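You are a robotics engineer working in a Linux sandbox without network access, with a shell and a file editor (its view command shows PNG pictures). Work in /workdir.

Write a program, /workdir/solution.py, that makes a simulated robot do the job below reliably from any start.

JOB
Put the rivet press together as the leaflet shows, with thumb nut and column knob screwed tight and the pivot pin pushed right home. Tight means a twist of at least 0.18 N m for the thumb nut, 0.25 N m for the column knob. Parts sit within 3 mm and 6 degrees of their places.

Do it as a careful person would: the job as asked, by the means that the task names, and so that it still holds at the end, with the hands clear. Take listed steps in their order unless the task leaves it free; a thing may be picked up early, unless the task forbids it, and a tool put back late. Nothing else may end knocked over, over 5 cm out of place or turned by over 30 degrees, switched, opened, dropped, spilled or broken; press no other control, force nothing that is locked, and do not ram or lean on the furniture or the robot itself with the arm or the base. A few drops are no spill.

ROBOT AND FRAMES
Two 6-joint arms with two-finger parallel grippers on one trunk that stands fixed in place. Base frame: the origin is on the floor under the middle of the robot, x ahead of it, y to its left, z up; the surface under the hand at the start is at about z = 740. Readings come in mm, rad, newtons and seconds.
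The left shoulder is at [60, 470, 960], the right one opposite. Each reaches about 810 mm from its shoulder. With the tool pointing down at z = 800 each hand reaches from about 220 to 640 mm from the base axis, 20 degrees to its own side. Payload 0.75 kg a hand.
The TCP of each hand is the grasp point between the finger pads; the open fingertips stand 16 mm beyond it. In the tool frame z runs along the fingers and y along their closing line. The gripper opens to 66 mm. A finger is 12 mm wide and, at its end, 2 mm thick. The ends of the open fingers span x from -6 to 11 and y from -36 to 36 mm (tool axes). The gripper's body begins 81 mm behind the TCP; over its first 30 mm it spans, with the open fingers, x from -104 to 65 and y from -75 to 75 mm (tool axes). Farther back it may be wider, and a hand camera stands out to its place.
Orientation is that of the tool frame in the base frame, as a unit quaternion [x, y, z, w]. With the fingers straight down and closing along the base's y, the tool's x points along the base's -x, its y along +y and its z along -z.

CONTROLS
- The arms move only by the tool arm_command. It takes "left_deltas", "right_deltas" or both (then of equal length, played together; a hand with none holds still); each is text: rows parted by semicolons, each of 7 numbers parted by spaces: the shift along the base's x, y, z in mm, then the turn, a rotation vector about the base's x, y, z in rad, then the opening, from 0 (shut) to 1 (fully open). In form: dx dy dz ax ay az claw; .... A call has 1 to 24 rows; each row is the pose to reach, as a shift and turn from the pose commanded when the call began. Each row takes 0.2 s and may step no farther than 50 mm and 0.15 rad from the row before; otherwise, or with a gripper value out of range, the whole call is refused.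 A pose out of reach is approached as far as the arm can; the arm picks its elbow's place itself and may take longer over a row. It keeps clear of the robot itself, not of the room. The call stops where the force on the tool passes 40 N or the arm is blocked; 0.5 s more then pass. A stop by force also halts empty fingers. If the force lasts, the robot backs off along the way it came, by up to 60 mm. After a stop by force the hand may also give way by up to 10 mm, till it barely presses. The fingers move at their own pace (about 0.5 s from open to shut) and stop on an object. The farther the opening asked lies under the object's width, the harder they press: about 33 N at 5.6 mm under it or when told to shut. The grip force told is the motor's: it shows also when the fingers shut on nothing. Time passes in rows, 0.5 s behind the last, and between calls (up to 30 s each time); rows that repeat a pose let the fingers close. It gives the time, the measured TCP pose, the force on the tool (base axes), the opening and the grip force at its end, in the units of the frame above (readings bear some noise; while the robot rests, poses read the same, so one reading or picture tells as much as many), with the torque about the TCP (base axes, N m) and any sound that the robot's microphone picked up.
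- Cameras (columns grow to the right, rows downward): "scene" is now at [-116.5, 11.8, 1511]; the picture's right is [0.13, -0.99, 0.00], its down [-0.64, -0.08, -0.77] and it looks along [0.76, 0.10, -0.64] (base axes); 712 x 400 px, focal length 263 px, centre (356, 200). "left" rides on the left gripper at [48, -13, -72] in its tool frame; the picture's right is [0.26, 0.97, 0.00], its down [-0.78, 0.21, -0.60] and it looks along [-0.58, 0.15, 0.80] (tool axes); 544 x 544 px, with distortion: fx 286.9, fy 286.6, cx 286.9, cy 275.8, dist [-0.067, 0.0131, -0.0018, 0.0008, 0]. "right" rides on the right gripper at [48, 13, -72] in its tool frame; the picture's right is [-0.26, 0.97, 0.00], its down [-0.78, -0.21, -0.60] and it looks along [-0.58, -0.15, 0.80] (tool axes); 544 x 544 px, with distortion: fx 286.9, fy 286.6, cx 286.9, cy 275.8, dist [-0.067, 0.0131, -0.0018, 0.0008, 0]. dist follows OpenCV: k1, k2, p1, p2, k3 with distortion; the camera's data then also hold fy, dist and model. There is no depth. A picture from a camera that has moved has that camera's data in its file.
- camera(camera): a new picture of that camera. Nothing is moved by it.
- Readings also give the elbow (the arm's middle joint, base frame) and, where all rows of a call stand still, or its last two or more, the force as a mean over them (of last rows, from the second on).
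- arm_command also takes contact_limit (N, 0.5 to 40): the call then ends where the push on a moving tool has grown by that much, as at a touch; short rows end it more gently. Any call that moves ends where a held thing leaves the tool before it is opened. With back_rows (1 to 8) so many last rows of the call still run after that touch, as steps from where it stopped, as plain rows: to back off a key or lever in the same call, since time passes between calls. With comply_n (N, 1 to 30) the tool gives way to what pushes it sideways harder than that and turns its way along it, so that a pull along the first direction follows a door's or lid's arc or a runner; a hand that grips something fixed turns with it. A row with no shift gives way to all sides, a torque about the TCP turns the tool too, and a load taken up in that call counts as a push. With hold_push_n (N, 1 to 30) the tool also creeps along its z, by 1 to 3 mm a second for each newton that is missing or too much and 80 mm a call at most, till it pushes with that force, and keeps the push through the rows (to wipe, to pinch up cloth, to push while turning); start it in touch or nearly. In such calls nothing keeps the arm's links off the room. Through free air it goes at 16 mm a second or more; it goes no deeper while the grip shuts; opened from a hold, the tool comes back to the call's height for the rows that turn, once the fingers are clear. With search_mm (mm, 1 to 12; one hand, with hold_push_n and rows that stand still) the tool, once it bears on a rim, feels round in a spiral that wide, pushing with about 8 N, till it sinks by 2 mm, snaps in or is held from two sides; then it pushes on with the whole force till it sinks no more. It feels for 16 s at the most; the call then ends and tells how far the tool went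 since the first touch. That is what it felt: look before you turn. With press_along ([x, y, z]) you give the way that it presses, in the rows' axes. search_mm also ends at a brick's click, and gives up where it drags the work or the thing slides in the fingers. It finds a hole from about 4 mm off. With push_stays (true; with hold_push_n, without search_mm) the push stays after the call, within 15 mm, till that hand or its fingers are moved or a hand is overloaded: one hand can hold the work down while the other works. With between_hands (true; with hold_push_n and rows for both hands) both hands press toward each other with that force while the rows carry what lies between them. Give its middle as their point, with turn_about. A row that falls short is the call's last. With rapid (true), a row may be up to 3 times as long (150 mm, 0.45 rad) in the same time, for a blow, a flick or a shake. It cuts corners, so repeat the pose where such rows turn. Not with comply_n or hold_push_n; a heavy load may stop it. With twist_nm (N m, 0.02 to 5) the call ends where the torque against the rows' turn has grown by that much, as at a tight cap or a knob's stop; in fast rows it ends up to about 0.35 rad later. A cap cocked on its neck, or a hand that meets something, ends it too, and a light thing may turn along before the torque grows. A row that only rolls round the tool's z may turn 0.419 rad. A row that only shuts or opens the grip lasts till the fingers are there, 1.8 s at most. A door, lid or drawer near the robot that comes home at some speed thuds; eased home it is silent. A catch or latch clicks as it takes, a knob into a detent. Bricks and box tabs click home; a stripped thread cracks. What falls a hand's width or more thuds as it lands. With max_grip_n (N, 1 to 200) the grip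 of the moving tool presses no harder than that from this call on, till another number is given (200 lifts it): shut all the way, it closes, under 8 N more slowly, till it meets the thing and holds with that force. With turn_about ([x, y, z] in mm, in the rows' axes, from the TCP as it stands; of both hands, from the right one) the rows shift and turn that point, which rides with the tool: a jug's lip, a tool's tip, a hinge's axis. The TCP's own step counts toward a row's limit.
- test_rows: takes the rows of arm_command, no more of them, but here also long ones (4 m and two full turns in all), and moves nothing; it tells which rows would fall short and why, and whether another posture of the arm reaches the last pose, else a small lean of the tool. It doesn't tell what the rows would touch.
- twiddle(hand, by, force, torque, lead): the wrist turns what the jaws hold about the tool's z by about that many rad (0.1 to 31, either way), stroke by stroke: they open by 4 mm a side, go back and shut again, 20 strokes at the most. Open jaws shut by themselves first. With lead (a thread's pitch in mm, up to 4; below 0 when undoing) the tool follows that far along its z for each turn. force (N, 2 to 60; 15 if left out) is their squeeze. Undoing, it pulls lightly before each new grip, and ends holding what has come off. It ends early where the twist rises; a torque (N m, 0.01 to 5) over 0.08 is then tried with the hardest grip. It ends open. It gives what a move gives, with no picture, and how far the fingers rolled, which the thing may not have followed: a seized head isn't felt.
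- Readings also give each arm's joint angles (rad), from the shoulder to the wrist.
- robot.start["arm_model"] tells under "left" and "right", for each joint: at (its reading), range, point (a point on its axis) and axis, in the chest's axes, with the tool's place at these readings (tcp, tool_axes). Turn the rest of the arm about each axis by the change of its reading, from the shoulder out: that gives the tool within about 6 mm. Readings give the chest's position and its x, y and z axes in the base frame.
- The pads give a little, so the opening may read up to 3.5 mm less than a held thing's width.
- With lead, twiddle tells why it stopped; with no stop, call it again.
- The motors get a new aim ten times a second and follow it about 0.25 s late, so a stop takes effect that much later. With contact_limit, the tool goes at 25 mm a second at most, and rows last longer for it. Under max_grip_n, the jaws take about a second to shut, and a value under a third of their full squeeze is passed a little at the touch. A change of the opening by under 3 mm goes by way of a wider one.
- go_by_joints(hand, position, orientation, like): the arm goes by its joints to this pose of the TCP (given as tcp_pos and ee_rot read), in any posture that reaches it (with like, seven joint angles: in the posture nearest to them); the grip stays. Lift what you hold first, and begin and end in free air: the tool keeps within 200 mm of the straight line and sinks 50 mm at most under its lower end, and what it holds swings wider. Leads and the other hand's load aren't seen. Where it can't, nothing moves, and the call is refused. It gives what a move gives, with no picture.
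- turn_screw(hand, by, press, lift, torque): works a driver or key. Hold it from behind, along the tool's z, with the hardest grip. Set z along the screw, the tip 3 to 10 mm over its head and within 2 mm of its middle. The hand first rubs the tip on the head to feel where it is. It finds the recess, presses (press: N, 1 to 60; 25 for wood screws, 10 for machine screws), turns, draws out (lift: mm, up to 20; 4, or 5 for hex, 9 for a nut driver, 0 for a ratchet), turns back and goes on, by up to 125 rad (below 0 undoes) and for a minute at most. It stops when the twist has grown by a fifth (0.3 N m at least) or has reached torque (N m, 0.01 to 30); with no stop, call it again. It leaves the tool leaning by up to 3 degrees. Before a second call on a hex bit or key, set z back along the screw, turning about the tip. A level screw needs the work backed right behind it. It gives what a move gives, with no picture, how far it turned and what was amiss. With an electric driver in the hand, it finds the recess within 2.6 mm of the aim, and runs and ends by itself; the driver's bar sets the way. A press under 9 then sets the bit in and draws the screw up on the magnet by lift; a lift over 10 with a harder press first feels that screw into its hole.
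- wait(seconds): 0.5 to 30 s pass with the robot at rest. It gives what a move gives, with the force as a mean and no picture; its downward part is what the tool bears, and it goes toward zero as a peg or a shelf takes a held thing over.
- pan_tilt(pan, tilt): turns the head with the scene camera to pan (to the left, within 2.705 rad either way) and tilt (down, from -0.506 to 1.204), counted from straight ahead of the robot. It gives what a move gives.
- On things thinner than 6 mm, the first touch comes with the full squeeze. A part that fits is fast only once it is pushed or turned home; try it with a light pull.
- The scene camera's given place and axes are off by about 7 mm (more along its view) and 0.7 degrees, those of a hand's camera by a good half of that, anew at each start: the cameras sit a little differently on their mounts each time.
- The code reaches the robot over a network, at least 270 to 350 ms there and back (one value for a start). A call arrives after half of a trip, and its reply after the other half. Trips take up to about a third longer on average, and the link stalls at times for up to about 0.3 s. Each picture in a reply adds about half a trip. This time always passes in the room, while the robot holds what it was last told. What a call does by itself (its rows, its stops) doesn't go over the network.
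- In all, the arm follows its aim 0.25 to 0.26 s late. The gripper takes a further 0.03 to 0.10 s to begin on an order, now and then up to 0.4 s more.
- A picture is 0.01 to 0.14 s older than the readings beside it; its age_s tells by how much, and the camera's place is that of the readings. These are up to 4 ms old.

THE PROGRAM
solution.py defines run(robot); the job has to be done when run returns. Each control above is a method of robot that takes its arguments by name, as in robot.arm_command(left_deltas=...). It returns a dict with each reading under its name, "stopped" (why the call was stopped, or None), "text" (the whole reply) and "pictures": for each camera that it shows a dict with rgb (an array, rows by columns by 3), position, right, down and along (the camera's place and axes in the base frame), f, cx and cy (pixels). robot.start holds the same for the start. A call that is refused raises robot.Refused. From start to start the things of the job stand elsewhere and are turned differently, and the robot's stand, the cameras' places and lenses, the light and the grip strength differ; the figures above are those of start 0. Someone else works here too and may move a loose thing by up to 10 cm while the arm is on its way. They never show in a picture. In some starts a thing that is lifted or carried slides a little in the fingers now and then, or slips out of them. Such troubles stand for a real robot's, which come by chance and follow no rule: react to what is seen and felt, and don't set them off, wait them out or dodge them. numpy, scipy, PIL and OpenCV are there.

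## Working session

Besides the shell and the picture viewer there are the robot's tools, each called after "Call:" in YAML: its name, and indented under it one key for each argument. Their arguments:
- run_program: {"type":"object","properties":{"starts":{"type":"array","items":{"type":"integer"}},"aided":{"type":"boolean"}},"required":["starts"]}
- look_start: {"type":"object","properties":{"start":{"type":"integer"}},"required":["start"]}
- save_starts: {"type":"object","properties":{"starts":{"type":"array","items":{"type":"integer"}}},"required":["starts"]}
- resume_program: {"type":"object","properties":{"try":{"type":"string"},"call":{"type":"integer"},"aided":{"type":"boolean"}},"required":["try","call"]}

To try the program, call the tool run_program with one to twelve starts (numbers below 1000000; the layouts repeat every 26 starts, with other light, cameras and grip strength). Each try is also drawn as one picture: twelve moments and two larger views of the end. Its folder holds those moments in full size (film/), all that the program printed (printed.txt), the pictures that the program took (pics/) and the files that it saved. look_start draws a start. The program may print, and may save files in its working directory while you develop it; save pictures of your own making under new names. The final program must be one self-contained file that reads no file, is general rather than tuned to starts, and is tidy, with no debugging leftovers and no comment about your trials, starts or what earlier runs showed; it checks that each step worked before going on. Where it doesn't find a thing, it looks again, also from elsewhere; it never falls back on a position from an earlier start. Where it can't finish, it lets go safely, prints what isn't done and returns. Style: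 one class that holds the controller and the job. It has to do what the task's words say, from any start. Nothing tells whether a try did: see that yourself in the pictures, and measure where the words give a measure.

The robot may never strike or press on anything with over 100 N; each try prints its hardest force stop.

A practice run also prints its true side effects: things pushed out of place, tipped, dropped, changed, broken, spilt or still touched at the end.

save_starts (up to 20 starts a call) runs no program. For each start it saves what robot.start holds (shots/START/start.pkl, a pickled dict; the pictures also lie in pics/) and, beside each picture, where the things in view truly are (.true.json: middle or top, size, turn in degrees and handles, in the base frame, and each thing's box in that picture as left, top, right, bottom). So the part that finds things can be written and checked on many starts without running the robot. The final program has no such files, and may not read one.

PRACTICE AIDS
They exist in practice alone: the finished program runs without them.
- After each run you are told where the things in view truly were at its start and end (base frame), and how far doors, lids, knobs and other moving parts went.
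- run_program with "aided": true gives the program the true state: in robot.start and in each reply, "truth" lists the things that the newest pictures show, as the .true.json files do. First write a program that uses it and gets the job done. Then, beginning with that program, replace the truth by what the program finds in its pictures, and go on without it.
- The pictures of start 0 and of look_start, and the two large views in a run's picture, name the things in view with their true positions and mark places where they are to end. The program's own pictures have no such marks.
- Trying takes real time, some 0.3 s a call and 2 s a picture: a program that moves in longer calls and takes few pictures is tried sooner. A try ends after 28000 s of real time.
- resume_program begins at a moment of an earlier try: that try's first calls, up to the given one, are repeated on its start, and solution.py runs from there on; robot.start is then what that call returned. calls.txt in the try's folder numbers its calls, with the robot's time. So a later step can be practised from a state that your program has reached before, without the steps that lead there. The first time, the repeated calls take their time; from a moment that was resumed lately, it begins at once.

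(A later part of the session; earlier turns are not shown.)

```bash
cd /workdir && cat src/f_move.py src/g_view.py src/h_plan.py
```

```text
class RivetPressJob:
    # ------------------------------------------------------------ moving

    @staticmethod
    def mass(hand):
        return PARTS[hand.load.name].mass if hand.load else 0.0

    def give(self, hand, q, push):
        """How far the joints' aims have to lead them to carry the load and to push (N) at the pads."""
        arm = links(hand.shoulder, q)
        force = push + self.mass(hand) * GRAVITY * EZ
        return force @ leverage(arm, apply(arm.tool, PAD))[:3] / 1000 / JOINT_STIFFNESS

    def take_over(self, hand):
        """Commands the hand to stay where it is, so that its aim is known exactly."""
        hand.going, hand.give = np.zeros(6), self.give(hand, hand.q, 0)
        hand.aim = links(hand.shoulder, hand.q + hand.sag + hand.give).tool
        with suppress(self.robot.Refused):
            self.note(self.robot.go_by_joints(hand=hand.name, position=hand.aim[:3, 3].tolist(),
                                              orientation=Rotation.from_matrix(hand.aim[:3, :3]).as_quat().tolist()))

    def command(self, hand, steps, **options):
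        """Plays up to 24 rows, each a nudge of the hand's aim; returns why the arm stopped, if it did."""
        text = "; ".join(" ".join(f"{value:.5f}" for value in (*step, hand.opening / FULL_GAP)) for step in steps)
        stopped = self.note(self.robot.arm_command(**{hand.name + "_deltas": text}, **options))["stopped"]
        hand.aim = nudged(hand.aim, steps[-1])
        if stopped:
            self.take_over(hand)
        return stopped

    def send(self, hand, aims, **options):
        """Commands joint aims, in as many rows as they need."""
        poses, last = [], hand.aim
        for T in (links(hand.shoulder, q).tool for q in aims):
            step = difference(T, last)
            poses.extend(between(last, T, int(max(norm(step[:3]) / 49, norm(step[3:]) / 0.148)) + 1))
            last = T
        for first in range(0, len(poses), 24):
            stopped = self.command(hand, [difference(T, hand.aim) for T in poses[first:first + 24]], **options)
            if stopped:
                return stopped
        return None

    def paced(self, hand, path):
        """The path with postures put in where the shoulder could not rise fast enough."""
        for a, b in zip([hand.q, *path], path):
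            pace = max(0.022 * shoulder_reserve(a, self.mass(hand)), 0.005)
            yield from np.linspace(a, b, int(max(a[1] - b[1], 0) / pace) + 2)[1:]

    def follow(self, hand, path, push=np.zeros(3), free=True, **options):
        """Leads the joints through postures, aiming ahead by their friction and by a push (N) at the pads."""
        aims, anchor, travelled = [], hand.q.copy(), np.zeros(6)
        held = joint_angles(hand.shoulder, hand.aim) - hand.give
        for q in self.paced(hand, path):
            change = q - anchor
            moving = np.abs(change) > np.where(change * hand.going > 0, 0.0002, 0.0007)
            travelled = np.where(moving, np.where(change * hand.going > 0, travelled, 0) + np.abs(change), travelled)
            hand.going, anchor = np.where(moving, np.sign(change), hand.going), np.where(moving, q, anchor)
            held = np.where(moving | (hand.going == 0), q + hand.sag + hand.going * hand.friction, held)
            hand.give = self.give(hand, q, push)
            aims.append(held + hand.give)
        stopped = self.send(hand, aims, **options)
        if free and not stopped:
            miss = np.clip(held - hand.q - hand.sag - hand.going * hand.friction, -0.03, 0.03) * (travelled > 0)
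            hand.sag += 0.7 * miss
            hand.friction = np.clip(hand.friction + 0.2 * miss * hand.going, 0.4 * JOINT_FRICTION, 2 * JOINT_FRICTION)
        return stopped

    def relax(self, hand):
        """Aims each joint at where it is, so that it neither creeps nor presses."""
        hand.going = np.zeros(6)
        self.follow(hand, [hand.q], free=False)

    def roll(self, hand, angle, step=0.4, **options):
        """Turns the wrist alone, to the given joint angle."""
        by = angle - joint_angles(hand.shoulder, hand.aim)[5]
        angles = np.linspace(0, by, int(abs(by) / step) + 2)[1:]
        return self.command(hand, np.outer(angles, np.r_[0, 0, 0, hand.aim[:3, 2]]), **options)

    def set_gap(self, hand, gap, **options):
        """Opens or shuts the fingers where the hand is."""
        hand.opening = float(np.clip(gap, 0, FULL_GAP))
        return self.send(hand, [joint_angles(hand.shoulder, hand.aim)] * 2, **options)

    def straight(self, hand, T, step):
        """Postures along the straight way of the tool to T, slowing down at its end."""
        start = self.tool(hand)
        way = difference(T, start)
        count = int((norm(way[:3]) + 150 * norm(way[3:])) / step) + 2
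        eased = 1 - (1 - np.arange(1, count + 1) / count) ** 1.5
        path = self.posture(hand, nudged(start, np.outer(eased, way)))
        if path[:, 2].min() < JOINTS_LOW[2] - 0.1 or np.abs(np.diff(path, axis=0)).max() > 1:
            raise Setback("the arm does not reach that far")
        return path

    def slide(self, hand, T, step=12.0):
        """Moves the tool straight to T through free air."""
        self.expect_free(self.follow(hand, self.straight(hand, T, step)))

    def bear(self, hand, T, push=np.zeros(3), step=2.5):
        """Moves the tool straight toward T while it may be in touch with something."""
        return self.follow(hand, self.straight(hand, T, step), push, free=False)

    @staticmethod
    def expect_free(stopped):
        if stopped:
            raise Setback(stopped)

    # ------------------------------------------------------------ keeping clear

    def obstacles(self, hand, *without):
        """What a hand has to keep clear of: things, the robot's platform and the other arm."""
        mate = self.other(hand)
        return Record(bodies=self.standing(hand.load, *without) + [(PLATFORM, np.eye(4))],
                      arms=[self.arm_shape(mate, mate.q, mate.gap)])

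    def arm_shape(self, hand, q, gap):
        tool = self.tool(hand, q)
        shoulder, _, elbow, wrist = links(hand.shoulder, q + hand.error[:6]).points[:4]
        return Record(tool=tool, solids=hand_solids(tool, gap),
                      bones=np.vstack([np.linspace(shoulder, elbow, 9), np.linspace(elbow, wrist, 9)]))

    def room(self, hand, T, gap, obstacles, cargo=None, enough=20.0):
        """The least clearance (up to `enough`) of the hand at T and of cargo, given as points of the tool frame."""
        points, berth = hand_skin(gap)
        if cargo is not None:
            points, berth = np.vstack([points, cargo]), np.r_[berth, np.zeros(len(cargo))]
        bones = links(hand.shoulder, self.posture(hand, T) + hand.error[:6]).points[2:4]
        points, berth = np.vstack([apply(T, points), np.linspace(*bones, 9)]), np.r_[berth, np.full(9, 45.0)]
        least = min(enough, (points[:, 2] - berth).min() - TABLE)
        low, high = (points - berth[:, None]).min(0) - enough, (points + berth[:, None]).max(0) + enough
        for body, place in obstacles.bodies:
            middle, half = apply(place, body.middle), np.abs(place[:3, :3]) @ body.bounds.half
            if least > 0 and np.all(middle + half > low) and np.all(middle - half < high):
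                least = min(least, (body_distance(body, place, points, enough + berth) - berth).min())
        for arm in obstacles.arms if least > 0 else ():
            least = min(least, (cdist(points, arm.bones).min(1) - berth).min() - 60)
            near = cdist(points, [apply(arm.tool, (0, 0, -70))])[:, 0] < 190 + berth
            for part, place in arm.solids if near.any() else ():
                distance = solid_distance(part, apply(inverse(place), points[near]))
                least = min(least, (distance - berth[near]).min() - 12)
        return least

    def cargo(self, hand):
        return apply(hand.load.T, hand.load.body.skin) if hand.load else None

    def passable(self, hand, a, b, obstacles, berth):
        """Whether the hand can go from posture a to b by its joints; near a and b it may be as close as there."""
        gap, cargo = max(hand.gap, hand.opening), self.cargo(hand)
        ends = [self.room(hand, self.tool(hand, q), gap, obstacles, cargo) for q in (a, b)]
        length = np.abs(b - a) @ (550, 550, 400, 200, 220, 110) * 0.6
        share = (np.arange(int(length / 14) + 1) + 0.5) / (int(length / 14) + 1)
        for t in np.random.default_rng(0).permutation(share):
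            needed = min(berth, ends[0] - 1 + 0.1 * t * length, ends[1] - 1 + 0.1 * (1 - t) * length)
            q = a + t * (b - a)
            if b[1] < a[1] - 0.02 and shoulder_reserve(q, self.mass(hand)) < 0.2:
                return False
            if self.room(hand, self.tool(hand, q), gap, obstacles, cargo) < needed:
                return False
        return True

    def lifted(self, hand, q, height):
        """Postures above the given one, drawn toward the shoulder as far as reach demands."""
        T = self.tool(hand, q)
        inward = unit((hand.shoulder - T[:3, 3]) * (1, 1, 0))
        options = self.posture(hand, shifted(T, height * EZ + np.outer(np.linspace(0, height, 6), inward)))
        return list(options[np.isfinite(strain(options))][:1])

    def home_pose(self, hand):
        return pose((330, 400 * hand.side, 1030), turn(EZ * -0.25 * hand.side) @ turn(EY * -0.25) @ DOWN)

    def route(self, hand, goal):
        """Postures that lead to the goal posture clear of everything, or None."""
        obstacles, start = self.obstacles(hand), hand.q
        home = self.posture(hand, self.home_pose(hand))
        ways = [[]]
        for height in (50, 110, 190):
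            up, down = self.lifted(hand, start, height), self.lifted(hand, goal, height)
            ways += [up, down, up + down]
        for height in (0, 60, 130):
            ways.append(self.lifted(hand, start, height) + [home] + self.lifted(hand, goal, height))
        random = np.random.default_rng(1)
        for _ in range(60):
            ways.append([q + random.normal(size=6) * (0.1, 0.15, 0.2, 0.1, 0.15, 0.1) - (0, 0.15, 0, 0, 0, 0)
                         for q in (start, (start + goal) / 2, goal)])
        gap, cargo = max(hand.gap, hand.opening), self.cargo(hand)
        for berth in (18, 9):
            for way in ways:
                stops = [start] + way + [goal]
                if (all(np.isfinite(strain(q)) and self.room(hand, self.tool(hand, q), gap, obstacles, cargo) >= berth
                        for q in way)
                        and all(self.passable(hand, a, b, obstacles, berth) for a, b in zip(stops, stops[1:]))):
                    return stops
        return None

    def travel(self, hand, T):
        """Moves the hand to T on a way that is clear."""
        goal = self.posture(hand, T)
        stops = self.route(hand, goal) if np.isfinite(strain(goal)) else None
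        if stops is None:
            raise Setback("there is no clear way for the " + hand.name + " hand")
        path = []
        for a, b in zip(stops, stops[1:]):
            way = difference(self.tool(hand, b), self.tool(hand, a))
            count = int(max(norm(way[:3]) / 30, norm(way[3:]) / 0.11, np.abs(b - a).max() / 0.11)) + 2
            t = np.arange(1, count + 1)[:, None] / count
            path.extend(a + (b - a) * (t - 0.6 * np.sin(2 * np.pi * t) / (2 * np.pi)))
        self.expect_free(self.follow(hand, path + [goal]))

    def go_home(self, hand):
        if norm(difference(self.home_pose(hand), self.tool(hand))[:3]) > 30:
            self.travel(hand, self.home_pose(hand))
class RivetPressJob:
    # ------------------------------------------------------------ choosing where to look from

    def sighting(self, hand, target, heading, dip, distance, roll=0.0):
        """Tool poses from which the camera sees the target just clear of the fingertips."""
        heading, dip, distance, roll = np.broadcast_arrays(heading, dip, distance, roll)
        ray = spun(EZ, heading) @ spun(EY, dip)
        camera = ray @ spun(EX, roll) @ spun(EY, -0.12) @ pose(axes=np.array([EY, EZ, EX]).T)
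        return shifted(camera, target - distance[..., None] * ray[..., :3, 0]) @ inverse(hand.mount)

    def viewpoints(self, hand, points, cost, obstacles, others, screens=()):
        """Tool poses that show most of the points, by rising cost(heading, dip, distance)."""
        grid = [a.ravel() for a in np.meshgrid(np.arange(-180, 180, 12) * DEG, np.array([8, 18, 30, 44, 60, 75]) * DEG,
                                               [115, 140, 170, 210, 260, 320], [-0.5, -0.25, 0, 0.25, 0.5])]
        poses = self.sighting(hand, points.mean(0), *grid)
        costs = strain(self.posture(hand, poses)) + cost(*grid[:3]) + 0.5 * grid[3] ** 2
        queue = [(costs[i], i, False) for i in np.argsort(costs) if np.isfinite(costs[i])]
        shown = {}
        while queue:
            price, i, checked = heapq.heappop(queue)
            if not checked:
                if i // 5 not in shown:
                    shown[i // 5] = in_the_open((poses[i] @ hand.mount)[:3, 3], points, others, screens).mean()
                heapq.heappush(queue, (price + 4 * (1 - shown[i // 5]), i, True))
            elif self.room(hand, poses[i], FULL_GAP, obstacles) >= 16:
                yield poses[i]

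    def go_to_first(self, hand, poses):
        """Travels to the first of a few poses to which there is a way."""
        for T in islice(poses, 6):
            if self.route(hand, self.posture(hand, T)):
                return self.travel(hand, T)
        raise Setback("there is no way to a place to look from")
class RivetPressJob:
    # ------------------------------------------------------------ choosing grips

    def seat(self, thing):
        part = PARTS[thing.name]
        return self.things[part.on].T @ part.seat

    def way_out(self, thing):
        """The direction, in the base frame, from which a part goes onto its seat."""
        part = PARTS[thing.name]
        return self.things[part.on].T[:3, :3] @ part.way

    def spots(self, thing, reserved):
        """Free places on the table, well apart, with what their closeness to other things costs."""
        grid = np.array([(x, y, TABLE) for x in range(270, 521, 25) for y in range(-400, 401, 25)])
        free = np.min([body_distance(body, T, grid + 5 * EZ, 200) for body, T in self.standing(thing) + reserved], 0)
        free -= np.sort(thing.body.bounds.half)[1]
        chosen = []
        for i in np.argsort(-free.clip(max=80) + 0.02 * np.abs(grid[:, 1])):
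            if free[i] > 20 and all(norm(grid[i] - grid[k]) > 70 for k in chosen):
                chosen.append(i)
        return [(grid[i], 1 - min(free[i], 80) / 80) for i in chosen]

    def stages(self, thing, rests, reserved=(), count=30):
        """Places where a part could be put down between two grips."""
        yaws = np.arange(12) * np.pi / 6
        stages = []
        for spot, cost in self.spots(thing, list(reserved))[:count]:
            for up in rests:
                alike = len(PARTS[thing.name].twins) > 20 and abs(up[2]) > 0.99
                stages += [Record(T=T, way=RUN_UP * EZ, cost=cost + angle_between(up, EZ), reserved=list(reserved))
                           for T in shifted(resting(thing.body, up, yaws[:1] if alike else yaws), spot)]
        return stages

    def awkwardness(self, thing, stop):
        """What it costs each hand, with each grip and turn, to hold a part at a stop; crowding is not counted."""
        grips = self.grips[thing.name]
        poses = stop.T @ PARTS[thing.name].twins @ grips.T[:, None]
        corners = np.vstack([s.corners for s in PALM[:3]] + [FINGER[0].corners])
        able = (poses[..., 2, :3] @ corners.T).min(-1) + poses[..., 2, 3] > TABLE + 1
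        able &= poses[..., 2, 2] < 0.2
        cost = np.full((2,) + able.shape, np.inf)
        poses = poses[able]
        poses = np.stack([poses, shifted(poses, stop.way), poses @ pose(-RUN_UP * EZ)])
        for k, hand in enumerate(self.hands if able.any() else ()):
            q = self.posture(hand, poses)
            lack = np.maximum(1.5 - shoulder_reserve(q[0], PARTS[thing.name].mass), 0)
            toil = 0.5 * lack if stop.T is thing.T else np.where(lack < 1, lack, np.inf)
            cost[k, able] = strain(q).max(0) + 0.5 * (1 + poses[0, :, 2, 2]) + toil
        return cost

    def crowding(self, hand, thing, stop, grip, twin):
        """What the things around cost a hand that holds a part at a stop; inf if they are in the way."""
        grips = self.grips[thing.name]
        T = stop.T @ PARTS[thing.name].twins[twin] @ grips.T[grip]
        obstacles = Record(bodies=self.standing(thing) + [(PLATFORM, pose())], arms=[])
        least = 10.0
        for place in (T, T @ pose(-RUN_UP / 2 * EZ), T @ pose(-RUN_UP * EZ), shifted(T, stop.way)):
            least = self.room(hand, place, grips.width[grip] + SPARE, obstacles, enough=least)
            if least < 1.2:
                return np.inf
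        if stop.T is thing.T and not self.hoist(hand, thing, T, grips.width[grip], obstacles)[1]:
            return np.inf
        if stop.reserved is not None:
            skin = apply(stop.T, thing.body.skin)
            if min(body_distance(body, T, skin, 12).min() for body, T in obstacles.bodies + stop.reserved) < 12:
                return np.inf
        return 2 * (1 - least / 10) ** 2

    def cheapest_legs(self, thing, stops, ends, axial=False):
        """The cheapest chain of carries from the first stop to one of the ends, as a list of legs, or None.

        Only the grips on the chain that is best so far are tested against the things around.
        """
        grips, part = self.grips[thing.name], PARTS[thing.name]
        cost = np.array([self.awkwardness(thing, stop) for stop in stops])
        if axial:
            cost[np.ix_(ends, range(2), ~grips.axial)] = np.inf
        best, tested = cost.min(-1), set()
        finish = np.where(np.isin(np.arange(len(stops)), ends), 0, np.inf)
        toll = np.array([np.inf] + [stop.cost for stop in stops[1:]])
        for _ in range(4000):
            value, choices = finish, []
            for _ in range(4 if len(stops) > len(ends) + 1 else 1):
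                onward = best + (toll + value)[:, None, None]
                total = (best + onward.min(0) + grips.cost + 2.5).reshape(len(stops), -1)
                choices.append((total.argmin(1), onward.argmin(0).ravel()))
                value = np.minimum(finish, total.min(1))
            if not np.isfinite(value[0]):
                return None
            legs, at, changed = [], 0, False
            while at not in ends:
                picks, targets = choices.pop()
                k, grip = divmod(picks[at], len(grips.T))
                pair = at, targets[picks[at]]
                twins = [cost[i, k, grip].argmin() for i in pair]
                legs.append(Record(hand=self.hands[k], grip=grips.T[grip], width=grips.width[grip], cost=value[0],
                                   twin=part.twins[twins[0]], stop=stops[pair[1]], turn=part.twins[twins[1]]))
                for i, twin in zip(pair, twins):
                    if (i, k, grip, twin) not in tested:
                        tested.add((i, k, grip, twin))
                        cost[i, k, grip, twin] += self.crowding(self.hands[k], thing, stops[i], grip, twin)
                        best[i, k, grip], changed = cost[i, k, grip].min(), True
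                at = pair[1]
            if not changed:
                return legs
        return None

    def plan(self, thing):
        """The carries that bring a part to its seat: one if that is good enough, else by way of the table."""
        part = PARTS[thing.name]
        stops = [Record(T=thing.T, way=RUN_UP * EZ, reserved=None),
                 Record(T=self.seat(thing), way=(part.depth + 25) * self.way_out(thing), cost=0.0, reserved=None)]
        legs = self.cheapest_legs(thing, stops, [1], part.twist)
        if not legs or legs[0].cost > 7.5:
            stops += self.stages(thing, part.rests[:1])
            legs = self.cheapest_legs(thing, stops, [1], part.twist)
        legs = legs or self.cheapest_legs(thing, stops + self.stages(thing, part.rests[1:], count=6), [1], part.twist)
        if not legs:
            raise Setback("no grip brings it to its place")
        return legs
```

```bash
cd /workdir && cat src/i_handle.py src/j_mount.py; cat solution.py; cat tools/dev.py tools/build.py tools/out.sh
```

```text
class RivetPressJob:
    # ------------------------------------------------------------ taking and putting down

    def hoist(self, hand, thing, T, gap, obstacles):
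        """Postures that raise a part held at T, and whether they are clear of the obstacles.

        Where the shoulder is too weak for that, the part is first slid nearer as far as there is room. Then the
        elbow raises it, and the wrist swings it in until the shoulder can take over.
        """
        def weak(there):
            return shoulder_reserve(self.posture(hand, there), PARTS[thing.name].mass) < 0.5

        cargo, poses = apply(inverse(T) @ self.place(thing), thing.body.skin), [T]
        step = 6 * unit((hand.shoulder - T[:3, 3]) * (1, 1, 0))
        while weak(poses[-1]) and self.room(hand, shifted(poses[-1], step + 6 * EZ), gap, obstacles, cargo) > 4.5:
            poses.append(shifted(poses[-1], step))
        T = poses[-1]
        if not weak(T):
            return self.posture(hand, np.vstack([poses, between(T, shifted(T, RUN_UP * EZ), 8)])), True
        arm = links(hand.shoulder, self.posture(hand, T))
        axis, (elbow, wrist) = arm.axes[1], arm.points[2:4]
        swings = apply(pose(elbow) @ spun(axis, np.linspace(0.1, -0.9, 201)) @ pose(-elbow), wrist) - wrist
        clear = True
        for k in range(1, 30):
            pitched = pose(wrist) @ spun(axis, max(k - 7, 0) * 2.5 * DEG) @ pose(-wrist) @ T
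            rise = min(k / 7, 1) * RUN_UP + apply(T, cargo)[:, 2].min() - apply(pitched, cargo)[:, 2].min()
            poses.append(shifted(pitched, swings[np.abs(swings[:, 2] - rise).argmin()]))
            if k >= 7:
                clear = clear and self.room(hand, poses[-1], gap, obstacles, cargo) > 6
                if not weak(poses[-1]):
                    break
        path = self.posture(hand, np.array(poses))
        return path, clear and not weak(poses[-1]) and np.isfinite(strain(path)).all()

    def pick(self, thing, leg):
        """Takes a part up with the planned grip and measures how it sits in the hand."""
        hand = leg.hand
        thing.T = thing.T @ leg.twin
        hand.opening = min(leg.width + SPARE, FULL_GAP)
        self.travel(hand, thing.T @ leg.grip @ pose(-RUN_UP * EZ))
        for back, step in ((12, 6), (0, 3)):
            if thing.name not in self.look(hand).seen:
                raise Setback("it is not where it was")
            self.slide(hand, thing.T @ leg.grip @ pose(-back * EZ), step)
        self.set_gap(hand, 0)
        if not leg.width - 4 < hand.gap < leg.width + 3:
            raise Setback("the fingers missed it")
        meant, met = (pose(-PAD) @ inverse(T) for T in (leg.grip, inverse(thing.T) @ self.tool(hand)))
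        off = difference(met @ inverse(meant), pose()) * (1, 0, 1, 0, 1, 0)
        pads = self.tool(hand) @ pose(PAD)
        T = pads @ nudged(pose(), off) @ meant
        self.believe(thing, T, np.zeros((6, 6)), hand)
        hand.load = thing
        self.doubt_grip(hand)
        path, _ = self.hoist(hand, thing, self.tool(hand), hand.gap, self.obstacles(hand))
        self.expect_free(self.follow(hand, path, free=False))
        self.check_load(hand)

    def doubt_grip(self, hand, times=1.0):
        """Allows for the held part having shifted or turned about the pads."""
        spread = times * lever_arm(hand.load.T[:3, 3] - PAD) * GRIP_DOUBT
        self.cov[np.ix_(hand.load.slots, hand.load.slots)] += spread @ spread.T

    def check_load(self, hand):
        if hand.load.name not in self.look(hand).seen:
            raise Setback("it is not in the hand")

    def carrying(self, hand, T):
        """The tool pose that brings the held part to T."""
        return T @ inverse(hand.load.T)

    def let_go(self, hand, T, spare=SPARE):
        """Opens the fingers around the held part, which is expected at T."""
        self.relax(hand)
        self.set_gap(hand, hand.gap + spare)
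        self.believe(hand.load, T, np.diag(np.array([1, 1, 1.5, 0.02, 0.02, 0.02]) ** 2))
        hand.load = None

    def draw_back(self, hand):
        self.slide(hand, self.tool(hand) @ pose(-RUN_UP * EZ), 6)

    def put_down(self, hand, T):
        self.travel(hand, self.carrying(hand, shifted(T, RUN_UP * EZ)))
        self.slide(hand, self.carrying(hand, shifted(T, 8 * EZ)), 8)
        self.check_load(hand)
        self.bear(hand, self.carrying(hand, shifted(T, -1.5 * EZ)))
        self.let_go(hand, T)
        self.draw_back(hand)
        self.look(hand)
class RivetPressJob:
    # ------------------------------------------------------------ mounting

    def station(self, hand, leg, height):
        """The tool pose that holds the part at a height over its seat."""
        thing = hand.load
        return self.carrying(hand, shifted(self.seat(thing) @ leg.turn, height * self.way_out(thing)))

    def misfit(self, thing, leg):
        """Height of a part's leading end over its seat, its sideways miss there and its turn from it."""
        seat, T, way = self.seat(thing) @ leg.turn, self.place(thing), self.way_out(thing)
        lead = apply(inverse(leg.turn), PARTS[thing.name].lead)
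        off = apply(T, lead) - apply(seat, lead)
        return float(off @ way), off - (off @ way) * way, difference(T, seat)[3:]

    def watch(self, hand, points, poses):
        """Brings the other camera to where it sees the points from the side and leaves this hand its poses."""
        mate, sight = self.other(hand), unit(points.mean(0) - self.camera(hand)[:3, 3])

        def cost(heading, dip, distance):
            ray = np.stack([np.cos(heading) * np.cos(dip), np.sin(heading) * np.cos(dip), -np.sin(dip)], -1)
            return 1.5 * (ray @ sight) ** 2 + 1.5 * (dip - 0.3) ** 2 + distance / 120

        obstacles = self.obstacles(mate)
        obstacles.arms += [self.arm_shape(hand, self.posture(hand, T), hand.gap + SPARE) for T in poses]
        self.go_to_first(mate, self.viewpoints(mate, points, cost, obstacles, self.standing(),
                                               hand_solids(self.tool(hand), hand.gap)))

    def hover(self, hand, leg):
        """Holds the part a little over where it goes in, with the other camera on it."""
        thing, part = hand.load, PARTS[hand.load.name]
        self.travel(hand, self.station(hand, leg, part.depth + 25))
        self.slide(hand, self.station(hand, leg, part.depth + 12), 4)
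        seated = self.station(hand, leg, 0)
        poses = [seated, seated @ pose(-RUN_UP * EZ)] + list(seated @ ROUND[::3] if part.twist else ())
        near = thing.body.point[cdist(thing.body.point, [apply(inverse(leg.turn), part.lead)])[:, 0] < 32]
        self.watch(hand, apply(self.place(thing), near[::len(near) // 40 + 1]), poses)

    def review(self, hand, leg, doubt=0.7):
        """Looks at the held part with both cameras; returns its height over its seat."""
        self.doubt_grip(hand, doubt)
        self.check_load(hand)
        self.look(self.other(hand))
        return self.misfit(hand.load, leg)[0]

    def rub(self, hand, T, way, force=3.5):
        """Presses the tool at T against a direction and scans a few mm across it with the wrist alone."""
        q = self.posture(hand, T)
        arm = links(hand.shoulder, q)
        wrist = leverage(arm, apply(arm.tool, PAD))[:3, 3:5]
        side = unit(cross(way, wrist[:, 1]))
        scan = [2.5 * np.sin(SCAN), 2 * np.sin(4 * SCAN)]
        path = np.tile(q, (len(SCAN), 1))
        path[:, 3:5] += np.linalg.solve([side, cross(side, way)] @ wrist, scan).T
        self.follow(hand, path, -force * way, free=False)

    def swing(self, hand, T, pivot, way, force=3.5):
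        """Presses the tool at T against a direction and swings it a little about a pivot."""
        poses = pose(pivot) @ spun(way, 2.5 * DEG * np.sin(SCAN)) @ pose(-pivot) @ T
        self.follow(hand, self.posture(hand, poses), -force * way, free=False)

    def pass_rim(self, hand, leg, rim):
        """Works the held part past the rim at that height; tells whether it went."""
        thing, part, way = hand.load, PARTS[hand.load.name], self.way_out(hand.load)
        self.bear(hand, self.station(hand, leg, min(rim + 2, self.misfit(thing, leg)[0])), step=3)
        if thing.name == "guide" and rim < part.depth:
            self.swing(hand, self.station(hand, leg, rim), apply(self.seat(thing), part.lead), way)
        else:
            self.rub(hand, self.station(hand, leg, rim), way)
        height = self.review(hand, leg)
        return height < rim - (0.8 if part.twist else 1.5) and norm(self.misfit(thing, leg)[1]) < 2.5

    def push_home(self, hand, leg):
        self.bear(hand, self.station(hand, leg, 0), -3 * self.way_out(hand.load), step=4)
        return self.review(hand, leg) < 2

    # ------------------------------------------------------------ screwing

    def centre_on(self, hand, thing, T):
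        """Sets the wrist's axis on that of a round part at T, with the pads at its pinch."""
        tool = self.tool(hand)
        pinch = pose(apply(T, PARTS[thing.name].pinches[0][0]), aligning(tool[:3, 2], -T[:3, 2]) @ tool[:3, :3])
        self.bear(hand, pinch @ pose(np.r_[hand.error[6:8], -PAD[2]]), step=2)
        self.relax(hand)

    def catch_thread(self, hand, leg):
        """Gives the held part its first turn; tells whether it then holds against a light pull."""
        thing, way = hand.load, self.way_out(hand.load)
        before = self.misfit(thing, leg)[0]
        self.relax(hand)
        self.roll(hand, STROKE)
        self.bear(hand, shifted(self.tool(hand), 2 * way), 4 * way)
        return self.review(hand, leg) < before + 1

    def screw_down(self, hand, thing, leg):
        """Runs a part down its thread, stroke by stroke, and tightens it."""
        part, width = PARTS[thing.name], hand.gap
        height = self.misfit(thing, leg)[0]
        self.let_go(hand, shifted(self.seat(thing), height * EZ), 10)
        for stroke in range(14):
            T = shifted(self.seat(thing), max(height - 0.5, 0) * EZ)
            if norm(apply(inverse(T) @ self.tool(hand), np.r_[-hand.error[6:8], PAD[2]]) - part.pinches[0][0]) > 2:
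                self.centre_on(hand, thing, T)
            self.expect_free(self.roll(hand, -STROKE))
            self.set_gap(hand, 0)
            if abs(hand.gap - width) > 2.5:
                raise Setback("the fingers lost it")
            stopped = self.roll(hand, STROKE, twist_nm=0.1)
            self.set_gap(hand, width + 10)
            height -= (hand.q[5] + STROKE) / (2 * np.pi) * part.pitch
            if stopped and height < 2 and self.tighten(hand, thing, width):
                self.believe(thing, self.seat(thing), np.diag(np.array([1, 1, 1.5, 0.02, 0.02, 0.02]) ** 2))
                return
        raise Setback("it does not come tight")

    def tighten(self, hand, thing, width):
        """Turns a part that has come down slowly on; tells whether the twist grew well over what is asked."""
        self.roll(hand, 0)
        self.centre_on(hand, thing, self.seat(thing))
        self.set_gap(hand, 0)
        stopped = self.roll(hand, 1.4, 0.06, twist_nm=1.5 * PARTS[thing.name].twist)
        self.set_gap(hand, width + 10)
        return "torque" in (stopped or "")
import sys;sys.path[:0]=['/workdir/tools']
from dev import *
def run(robot):
    j=Loud.restore(robot,'/workdir/runs/031_start10/cp_knob.pkl',244)
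    try:
        for n in('knob','spring','ram'):
            th=j.things[n];leg=j.leg if n=='knob' else j.fetch(n);h=leg.hand;part=PARTS[n]
            if n!='knob': j.hover(h,leg);j.review(h,leg,.3);j.checkpoint(n)
            for rim in part.rims:
                for k in range(3):
                    if n=='spring' or j.pass_rim(h,leg,rim): break
                    j.bear(h,j.station(h,leg,rim+8));j.review(h,leg,.3)
                else: return
            if part.twist:
                j.relax(h);j.bear(h,shifted(j.tool(h),2*EZ),4*EZ);j.review(h,leg);j.log('again',j.pass_rim(h,leg,rim));j.log('thread',j.catch_thread(h,leg));j.screw_down(h,th,leg)
            else:
                j.log('home',j.push_home(h,leg));j.let_go(h,j.seat(th)@leg.turn)
            j.draw_back(h);j.look(h);j.look(j.other(h));fit(j,th,leg,'done');j.checkpoint(n+'_done')
    except Exception: j.log(traceback.format_exc());j.checkpoint("fail")
import sys,os,time,pickle,traceback,re,json,glob
os.environ.setdefault('OMP_NUM_THREADS','1')
sys.path[:0]=['/workdir/build','/workdir/tools']
from job import *
import job
from sheet import sheet
cv2.setNumThreads(1)
np.set_printoptions(precision=1,suppress=True,linewidth=200)
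NAMES={'press foot':'foot','brass die':'die','edge guide':'guide','column spacer':'spacer','press head':'head','return spring':'spring','press ram':'ram','press lever':'lever','pivot pin':'pin','thumb nut':'thumb nut','column knob':'knob','ram board':'ram board','die board':'die board'}
def alltruth(s):
    T={}
    for f in glob.glob(f'/workdir/shots/{s%26}/pics/*.true.json'):
        for t in json.load(open(f))['things']:
            if t['name'] in NAMES: T[NAMES[t['name']]]=t
    return T
def truepose(n,T):
    t=T[n];b=BODIES[n]
    if n=='pin': return pose(t['centre'],turn(EZ*T.get('ram board',T['lever'])['yaw']*DEG)@turn(EY*np.pi/2))@pose((0,0,-27))
    if t['tilt']: return None
    return pose((*t['centre'][:2],749 if n=='lever' else t['foot_top_z'][0]),turn(EZ*t['yaw']*DEG))
def d6(d): return '[%.1f %.1f %.1f | %.1f %.1f %.1f]'%tuple(np.r_[d[:3],d[3:]/DEG])
def overlay(v,things,scale=2,centre=None,half=None,col=(0,255,0)):
    im=cv2.resize(v.rgb[:,:,::-1],None,fx=scale,fy=scale,interpolation=cv2.INTER_CUBIC);things=list(things)
    for k,(body,T) in enumerate(things):
        e=visible_edges(v,body,T,things[:k]+things[k+1:]);uv,z=project(v,apply(T,e.points))
        for u in ((uv+.5)*scale-.5).round().astype(int): im[u[1]:u[1]+1+(scale>2.9),u[0]:u[0]+1+(scale>2.9)]=col
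    if centre is not None:
        u=np.clip(project(v,np.array(centre,float))[0],half,544-half);im=im[int((u[1]-half)*scale):int((u[1]+half)*scale),int((u[0]-half)*scale):int((u[0]+half)*scale)]
    return im[::-1,::-1].copy() if v.rgb.shape[0]==544 else im
class Rec:
    def __init__(s,robot):
        s.robot=robot;s.start=robot.start;s.Refused=robot.Refused;s.f=open('log.pkl','wb');s.n=0;s.truth={};s.last=robot.start;s.put('start',{},robot.start)
    def put(s,n,k,r):
        pickle.dump((n,k,r),s.f);s.f.flush()
        for t in r.get('truth',[]):
            if t['name'] in NAMES: s.truth[NAMES[t['name']]]=t
        if 'time' in r: s.last=r
    def __getattr__(s,n):
        def f(**k):
            r=getattr(s.robot,n)(**k);s.n+=1;s.put(n,k,r);return r
        return f
def load(d):
    out=[];f=open(d+'/log.pkl','rb')
    while True:
        try: out.append(pickle.load(f))
        except EOFError: return out
def startno(): return int(re.search(r'start(\d+)',os.getcwd()).group(1))
def loadview(path):
    d=pickle.load(open(path,'rb'));v=develop(d['pic']);v.T=d['T'];v.screens=d['screens'];v.d=d
    if d['tool'] is not None: mask_fingers(v,d['tool'],d['gap'])
    return v
class Dev(RivetPressJob):
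    def __init__(s,robot):
        s.out=open('out.txt','w');s.t0=time.time();os.makedirs('views',exist_ok=True)
        super().__init__(Rec(robot))
    def log(s,*a): print('%4d %5.0f'%(s.robot.n,s.robot.last['time']),*a,file=s.out,flush=True)
    def snap(s,hand):
        cam=s.robot.camera
        def spy(**k):
            r=cam(**k);s.pic=r['pictures'][k['camera']];return r
        s.robot.camera=spy
        try: v=super().snap(hand)
        finally: del s.robot.camera
        v.n=s.robot.n;v.pic=s.pic;v.before=s.tool(hand);s.keep(v);return v
    def keep(s,v):
        h=v.hand
        pickle.dump(dict(pic=v.pic,T=v.T,screens=v.screens,tool=v.T@inverse(nudged(h.mount,h.error[18:])),gap=h.gap,hand=h.name,q=h.q,things={n:s.place(t) for n,t in s.things.items() if t.T is not None},fits=v.fits),open('views/%04d.pkl'%v.n,'wb'))
    def look(s,hand,*a,**k):
        v=super().look(hand,*a,**k);s.keep(v)
        s.log('look',hand.name[0],d6(difference(s.tool(hand),v.before)),' '.join('%s%s:%.2f/%.1f'%('' if n in v.seen else '!',n.replace(' ','')[:6],f.match,f.surprise) for n,f in v.fits.items() if f))
        return v
    def command(s,hand,aims,**k):
        r=super().command(hand,aims,**k)
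        if r: s.log('STOP',r)
        return r
    def seed(s,noise=0):
        T=alltruth(startno());r=np.random.default_rng(0)
        for n in T:
            P=truepose(n,T)
            if P is not None:
                sig=np.array([1+noise,1+noise,.3,.003,.003,.02])
                if n in('pin','lever'): sig=np.array([1+noise,1+noise,1,.02,.02,.02])
                s.believe(s.things[n],P,np.diag(sig**2))
    def checkpoint(s,tag):
        pickle.dump({k:v for k,v in s.__dict__.items() if k not in('robot','out','pic')},open('cp_%s.pkl'%tag,'wb'));s.log('CHECKPOINT',tag,'call',s.robot.n+getattr(s,'base',0))
    @classmethod
    def restore(cls,robot,path,base):
        s=cls.__new__(cls);s.__dict__.update(pickle.load(open(path,'rb')));s.out=open('out.txt','w');os.makedirs('views',exist_ok=True);s.robot=Rec(robot);s.base=base
        for n,t in s.things.items(): t.body=BODIES[n]
        for h in s.hands: h.give=getattr(h,'give',np.zeros(6))
        s.grips={name: grips_of(BODIES[name], part.pinches) for name, part in PARTS.items()}
        return s
def oddpose(n,T):
    """rough pose of a tilted thing from its truth (offline planning tests only)"""
    t=T[n];b=BODIES[n]
    if t['tilt']<30: return pose((*t['centre'][:2],t['foot_top_z'][0]+4),turn(EZ*t['yaw']*DEG))
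    up={'guide':EY,'head':EX,'spacer':EX}.get(n,leaning(t['tilt'])[0])
    if n=='head' and t['tilt']<70: return pose((*t['centre'][:2],740),turn(EZ*t['yaw']*DEG))
    return shifted(resting(b,up,t['yaw']*DEG),(*t['centre'][:2],max(t['foot_top_z'][0],740)))
class Fake:
    def __init__(s,n): s.start=pickle.load(open(f'/workdir/shots/{n%26}/start.pkl','rb'))
def offline(n,cls=RivetPressJob):
    j=cls(Fake(n));T=alltruth(n)
    for k in T:
        P=truepose(k,T);j.believe(j.things[k],oddpose(k,T) if P is None else P,np.eye(6)*1e-4)
    return j
def legtext(l):
    T=l.stop.T@l.turn@l.grip
    return '%s w%.0f ->(%.0f,%.0f) up%.0f tilt%.0f'%(l.hand.name[0],l.width,*l.stop.T[:2,3],angle_between(l.stop.T[:3,2],EZ)/DEG,angle_between(T[:3,2],-EZ)/DEG)
def fit(j,th,leg,tag):
    h,m,r=j.misfit(th,leg);j.log('   ',tag,'h %.1f'%h,'miss',m,'turn',r/DEG,'F',th.holder.force if th.holder else '','gap',th.holder.gap if th.holder else '')
def head(r): return ' | '.join(l for l in r['text'].split('\n') if not re.match(r'(left_|right_|chest|head pan|time)',l))
class Loud(Dev):
    def review(s,h,leg,*a):
        b=s.misfit(h.load,leg);r=super().review(h,leg,*a);t=s.robot.truth.get(h.load.name);fit(s,h.load,leg,'(%.1f %s) true %s'%(b[0],b[1],t and (t['foot_top_z'][0],t['tilt'])));return r
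    def pass_rim(s,h,leg,rim): r=super().pass_rim(h,leg,rim);s.log('rim',rim,r);return r
    def watch(s,h,*a): t=time.time();super().watch(h,*a);m=s.other(h);s.log('watch from',s.camera(m)[:3,3]-a[0].mean(0),'%.1fs'%(time.time()-t))
    def pick(s,th,leg):
        s.leg=leg;s.log('PICK',th.name,legtext(leg));super().pick(th,leg);s.log('gap',leg.hand.gap,'inhand',d6(difference(leg.grip@th.T,pose())),'F',leg.hand.force)
    def reseed(s,n):
        for h in s.hands:
            if not h.load: s.snap(h)
        s.believe(s.things[n],truepose(n,s.robot.truth),np.diag(np.array([2,2,.5,.005,.005,.03])**2));s.log('reseed',n,s.things[n].T[:3,3])
    def fetch(s,n):
        th=s.things[n]
        for _ in range(4):
            leg=s.plan(th)[0];s.go_home(s.other(leg.hand))
            try: s.pick(th,leg)
            except Setback as e:
                s.log('setback',e)
                if leg.hand.load: raise
                s.slide(leg.hand,shifted(s.tool(leg.hand),70*EZ));s.reseed(n);continue
            if leg.stop.reserved is None: return leg
            s.put_down(leg.hand,leg.stop.T@leg.turn)
def cold(path,cls=RivetPressJob):
    s=cls.__new__(cls);s.__dict__.update(pickle.load(open(glob.glob('/workdir/runs/'+path)[0],'rb')))
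    for n,t in s.things.items(): t.body=BODIES[n]
    s.grips={name: grips_of(BODIES[name], part.pinches) for name, part in PARTS.items()}
    return s
import glob,re,os,sys
out=''
for f in sorted(glob.glob('/workdir/src/*.py')):
    s=open(f).read()
    s=re.sub(r'\Afrom \w_\w+ import \*\n','',s)
    s=re.sub(r'\Aclass RivetPressJob:\n','\n',s)
    out+=s
os.makedirs('/workdir/build',exist_ok=True)
open('/workdir/build/job.py','w').write(out)
compile(out,'job.py','exec')
if 'final' in sys.argv: open('/workdir/solution.py','w').write(out)
print(out.count('\n'),'lines')
#!/bin/bash
# out.sh RUN [all]
f=$(ls /workdir/runs/$1*/out.txt); date
for g in $f; do echo "== $g"
sed -E 's/(left|right) joints allow[^|]*\|//; s/; the commanded pose is now the measured one//; s/stopped in row [0-9]+ \((left|right) hand\): //; s/ +/ /g' $g | { if [ "$2" = all ]; then cat; else grep -v -e ' look ' -e 'sank and bears'; fi; } | cut -c1-260
done
```

```bash
cd /workdir && tools/out.sh 032 all; tools/out.sh 031 | tail -40; cat tools/rows.py tools/show.py
```

```text
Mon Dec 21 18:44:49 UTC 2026
== /workdir/runs/032_start10/out.txt
 3 561 look l [-0.2 -0.3 -0.0 | -0.0 -0.0 0.0] foot:0.75/1.0 head:0.72/1.0 knob:0.71/3.2 spacer:0.80/0.9 guide:0.63/0.7 ramboa:0.74/0.8 spring:0.75/0.5
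 4 561 look r [0.1 0.0 0.1 | 0.1 -0.0 -0.1] foot:0.65/1.8 head:0.76/0.8 ramboa:0.70/1.7 guide:0.73/1.1 spacer:0.70/0.9 knob:0.68/0.8 thumbn:0.67/1.0 die:0.85/1.5 pin:0.66/0.4 spring:0.71/0.5
 4 561 (12.1 [ 2.3 2.6 -0. ]) true (869.0, 3) h 11.0 miss [ 2.2 2.7 -0. ] turn [-1.6 1.7 0.2] F [-0.3 1.6 7.5] gap 36.2
 4 561 rim 10 False
 6 565 look l [0.2 0.2 -0.1 | 0.1 -0.0 -0.1] foot:0.81/1.5 head:0.70/0.7 knob:0.71/0.5 spacer:0.75/1.0 guide:0.63/0.7 ramboa:0.73/0.9 spring:0.75/0.7
 7 565 look r [-0.1 0.0 0.0 | 0.0 0.1 0.1] foot:0.63/2.1 head:0.74/0.8 ramboa:0.67/1.6 guide:0.73/1.5 spacer:0.68/0.8 knob:0.68/0.8 thumbn:0.70/1.0 die:0.85/0.9 pin:0.67/0.4 spring:0.73/0.5
 7 565 (17.5 [-0.5 0.3 -0. ]) true (876.0, 0) h 17.4 miss [-0.5 0.5 -0. ] turn [0.4 0.3 0.1] F [-4.7 7.1 -2.6] gap 36.2
 10 574 look l [-0.0 -0.1 0.0 | 0.0 -0.0 0.0] foot:0.80/0.7 head:0.71/1.0 knob:0.72/0.7 spacer:0.71/0.7 guide:0.64/0.6 spring:0.74/0.4
 11 574 look r [0.1 -0.0 0.1 | -0.0 -0.1 -0.0] foot:0.62/1.8 head:0.74/1.1 ramboa:0.67/1.8 guide:0.73/1.1 spacer:0.69/0.5 knob:0.67/0.9 thumbn:0.71/0.8 die:0.87/1.0 pin:0.66/0.7 spring:0.71/0.2
 11 574 (11.6 [-2.7 1. -0. ]) true (870.0, 1) h 11.4 miss [-2.7 1.1 -0. ] turn [ 0.9 0.3 -0. ] F [ 0. 0.7 -1.8] gap 36.2
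 11 574 rim 10 False
 13 578 look l [0.5 -0.9 1.1 | -0.3 -0.3 0.0] foot:0.57/2.4 head:0.64/2.8 knob:0.72/0.4 spacer:0.58/4.8 guide:0.57/2.3 ramboa:0.62/3.3 spring:0.76/1.3 !lever:0.62/0.9
 14 578 look r [0.0 0.0 0.0 | -0.0 -0.0 -0.0] foot:0.62/0.8 head:0.76/0.4 ramboa:0.70/0.8 guide:0.75/0.3 spacer:0.67/0.5 knob:0.72/1.2 thumbn:0.68/0.4 die:0.89/0.3 pin:0.68/0.5 spring:0.73/0.2
 14 578 (19.1 [ 1.2 -2.5 0. ]) true (879.0, 2) h 20.2 miss [ 2.1 -3.8 0. ] turn [-1.1 -0.5 -0.1] F [ 3.2 -3.5 -2.1] gap 36.2
 17 587 look l [-0.6 0.5 -0.8 | 0.2 0.3 0.0] foot:0.75/3.4 head:0.73/1.1 knob:0.70/0.6 spacer:0.76/1.4 guide:0.62/0.7 ramboa:0.72/2.4 spring:0.75/0.8
 18 587 look r [-0.0 0.0 0.0 | 0.0 0.0 0.0] foot:0.66/0.7 head:0.75/0.2 ramboa:0.68/1.1 guide:0.73/0.8 spacer:0.71/0.7 knob:0.60/0.9 thumbn:0.70/1.0 die:0.84/0.9 pin:0.70/0.3 spring:0.71/0.5
 18 587 (9.7 [ 1.2 -1. 0. ]) true (868.0, 0) h 8.8 miss [ 0. -0.3 0. ] turn [0.4 0.4 0. ] F [ 5.4 -6.3 10.6] gap 36.2
 18 587 rim 10 True
 21 591 look l [0.0 0.2 -0.1 | 0.1 -0.0 -0.0] foot:0.77/1.7 head:0.70/0.8 knob:0.70/0.3 spacer:0.66/1.1 guide:0.61/0.5 ramboa:0.69/0.7 spring:0.76/0.4
 22 591 look r [-0.0 0.0 0.0 | -0.0 0.0 0.0] foot:0.64/0.5 head:0.75/0.1 ramboa:0.68/0.7 guide:0.74/0.5 spacer:0.72/0.5 knob:0.70/1.9 thumbn:0.72/0.7 die:0.85/0.7 pin:0.72/0.5 spring:0.73/0.4
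 22 591 (14.5 [ 0.9 -1.8 0. ]) true (874.0, 0) h 14.8 miss [ 1. -1.6 0. ] turn [-0.1 0.5 0.1] F [-3.5 3.7 -2.5] gap 36.2
 25 600 look l [-0.1 -0.0 -0.2 | -0.0 0.1 0.1] foot:0.77/1.2 head:0.72/0.6 knob:0.74/0.7 spacer:0.77/0.6 guide:0.62/0.5 ramboa:0.72/0.8 spring:0.78/0.4
 26 600 look r [0.0 0.0 0.1 | 0.0 -0.0 -0.0] foot:0.61/0.9 head:0.72/0.8 ramboa:0.68/0.9 guide:0.70/1.2 spacer:0.75/0.3 knob:0.63/0.6 thumbn:0.72/0.8 die:0.84/0.9 pin:0.72/0.5 spring:0.69/0.3
 26 600 (10.4 [-0. -0.1 0. ]) true (869.0, 0) h 9.8 miss [-0.5 -0.1 0. ] turn [-0.1 0.6 0. ] F [ 6.8 -10.1 -0.6] gap 36.8
 26 600 rim 10 False
 26 600 again False
 30 606 look l [0.1 -0.4 0.0 | 0.2 -0.1 0.1] head:0.72/1.1 foot:0.74/0.8 knob:0.72/0.3 spacer:0.60/1.2 thumbn:0.85/0.5
 31 606 look r [0.0 0.0 0.0 | 0.0 -0.0 -0.0] foot:0.62/0.6 head:0.75/0.5 ramboa:0.69/0.7 guide:0.73/0.7 spacer:0.73/0.3 knob:0.74/1.2 thumbn:0.68/0.5 die:0.86/0.6 pin:0.69/0.5 spring:0.75/0.3
 31 606 (17.5 [ 3.2 -1.3 0. ]) true (875.0, 4) h 17.7 miss [ 3.5 -1.7 0. ] turn [ 4.8 0.9 -71. ] F [-1. 1.5 -1.9] gap 36.8
 31 606 thread False
 37 620 Traceback (most recent call last):
 File "solution.py", line 15, in run
 j.relax(h);j.bear(h,shifted(j.tool(h),2*EZ),4*EZ);j.review(h,leg);j.log('again',j.pass_rim(h,leg,rim));j.log('thread',j.catch_thread(h,leg));j.screw_down(h,th,leg)
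 ~~~~~~~~~~~~^^^^^^^^^^
 File "/workdir/build/job.py", line 1443, in screw_down
 raise Setback("the fingers lost it")
job.Setback: the fingers lost it

 37 620 CHECKPOINT fail call 281
 1 446 PICK head l w33 ->(394,71) up0 tilt40
 11 470 gap 32.7 inhand [-1.9 -1.1 -0.5 | 0.2 0.3 0.3] F [-0.3 0.1 -7.3]
 15 486 watch from [ -13.4 -147.5 85.3] 7.4s
 17 486 (37.8 [ 0.1 1.3 -0. ]) true (863.0, 1) h 36.7 miss [-0.8 1.4 -0. ] turn [0.9 0.3 0.2] F [-0.6 1.1 -3.8] gap 32.7
 17 486 CHECKPOINT head call 215
 21 495 (23.2 [-0.5 1.3 -0. ]) true (850.0, 2) h 24.0 miss [-0.5 0.9 -0. ] turn [-1. 0.4 0.1] F [ 1.1 -2.1 -5.6] gap 32.7
 21 495 rim 28 True
 24 500 (1.6 [-0.2 0.5 -0. ]) true (827.0, 1) h 1.4 miss [-0.3 0.1 -0. ] turn [-0.3 -0.4 -0.6] F [0.4 1.1 1.8] gap 32.7
 24 500 home True
 29 506 done h 1.4 miss [ 0. 0.3 -0. ] turn [-0.5 -1.6 0.1] F gap 
 29 506 CHECKPOINT head_done call 227
 30 512 PICK knob l w37 ->(441,47) up0 tilt0
 39 529 gap 36.5 inhand [-1.2 -1.3 1.0 | -1.3 0.1 0.1] F [-0.3 0.4 -2.6]
 44 552 watch from [-243.9 -53.8 76.6] 22.8s
 46 552 (23.1 [-2.6 -3.1 0. ]) true (881.0, 0) h 22.6 miss [-2.5 -3.4 0. ] turn [ 0.3 0.4 -0.6] F [ 2.8 -3.2 -0.7] gap 36.5
 46 552 CHECKPOINT knob call 244
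 50 562 (11.2 [-1. 0.8 -0. ]) true (870.0, 0) h 11.1 miss [-0.9 1. -0. ] turn [ 0.8 -0. -0.1] F [ 4.4 -4.5 0.2] gap 36.5
 50 562 rim 10 False
 53 565 (20.9 [ 0.4 -1.9 0. ]) true (879.0, 1) h 20.9 miss [ 0.4 -2. 0. ] turn [-0.5 -0. -0. ] F [ 6.9 -8.4 -0.3] gap 36.5
 57 574 (8.9 [ 0.3 -0.1 0. ]) true (868.0, 0) h 8.7 miss [ 0.4 -0.1 0. ] turn [0.3 0. 0.3] F [-1.3 4.1 1.5] gap 36.5
 57 574 rim 10 True
 59 580 STOP the held thing left the tool
 62 585 Traceback (most recent call last):
 File "solution.py", line 15, in run
 j.log('thread',j.catch_thread(h,leg));j.screw_down(h,th,leg)
 ~~~~~~~~~~~~~~^^^^^^^
 File "/workdir/build/job.py", line 1429, in catch_thread
 return self.review(hand, leg) < before + 1
 ~~~~~~~~~~~^^^^^^^^^^^
 File "/workdir/tools/dev.py", line 115, in review
 b=s.misfit(h.load,leg);r=super().review(h,leg,*a);t=s.robot.truth.get(h.load.name);fit(s,h.load,leg,'(%.1f %s) true %s'%(b[0],b[1],t and (t['foot_top_z'][0],t['tilt'])));return r
 ~~~~~~~~~~~~~~^^^^^^^^^^
 File "/workdir/build/job.py", line 1378, in review
 self.check_load(hand)
 ~~~~~~~~~~~~~~~^^^^^^
 File "/workdir/build/job.py", line 1313, in check_load
 raise Setback("it is not in the hand")
job.Setback: it is not in the hand

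 62 585 CHECKPOINT fail call 260
import sys;sys.path[:0]=['/workdir/tools']
from dev import *
L=load(glob.glob('/workdir/runs/%s*'%sys.argv[1])[0]);a,b=int(sys.argv[2]),int(sys.argv[3])
for i,(n,k,r) in list(enumerate(L))[a:b+1]:
    if 'time' in r and n!='start':
        h=k.get('hand') or ('left' if 'left_deltas' in k else 'right');rows=k.get(h+'_deltas',';').split(';')
        print(i,n[:5],h[0],len(rows),np.array(rows[-1].split(),float),r[h+'_tcp_pos'],'q6',r[h+'_joint angles'][6],'F',r[h+'_ft_force'],r[h+'_torque'][2],'gap',r[h+'_finger_gap'],re.sub(r'.*joints allow[^|]*\|?','',head(r))[:90])
    else: print(i,n,k)
import sys;sys.path[:0]=['/workdir/tools']
from dev import *
# show.py rundir out thing half scale cols n1 n2 ...   (thing '-' = whole picture; prefix '+' = no overlay)
run,out,thing,half,scale,cols=sys.argv[1:7];ims=[];labs=[]
plain=thing.startswith('+');thing=thing.lstrip('+').replace('_',' ')
for n in sys.argv[7:]:
    v=loadview(glob.glob(f'/workdir/runs/{run}*/views/{int(n):04d}.pkl')[0]);th=v.d['things']
    c=apply(th[thing],BODIES[thing].middle) if thing in th else None
    ims.append(overlay(v,[] if plain else [(BODIES[k],T) for k,T in th.items()],float(scale),c,int(half)));labs.append(n+v.d['hand'][0])
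sheet(ims,'/workdir/v/'+out+'.png',int(cols),labels=labs)
```

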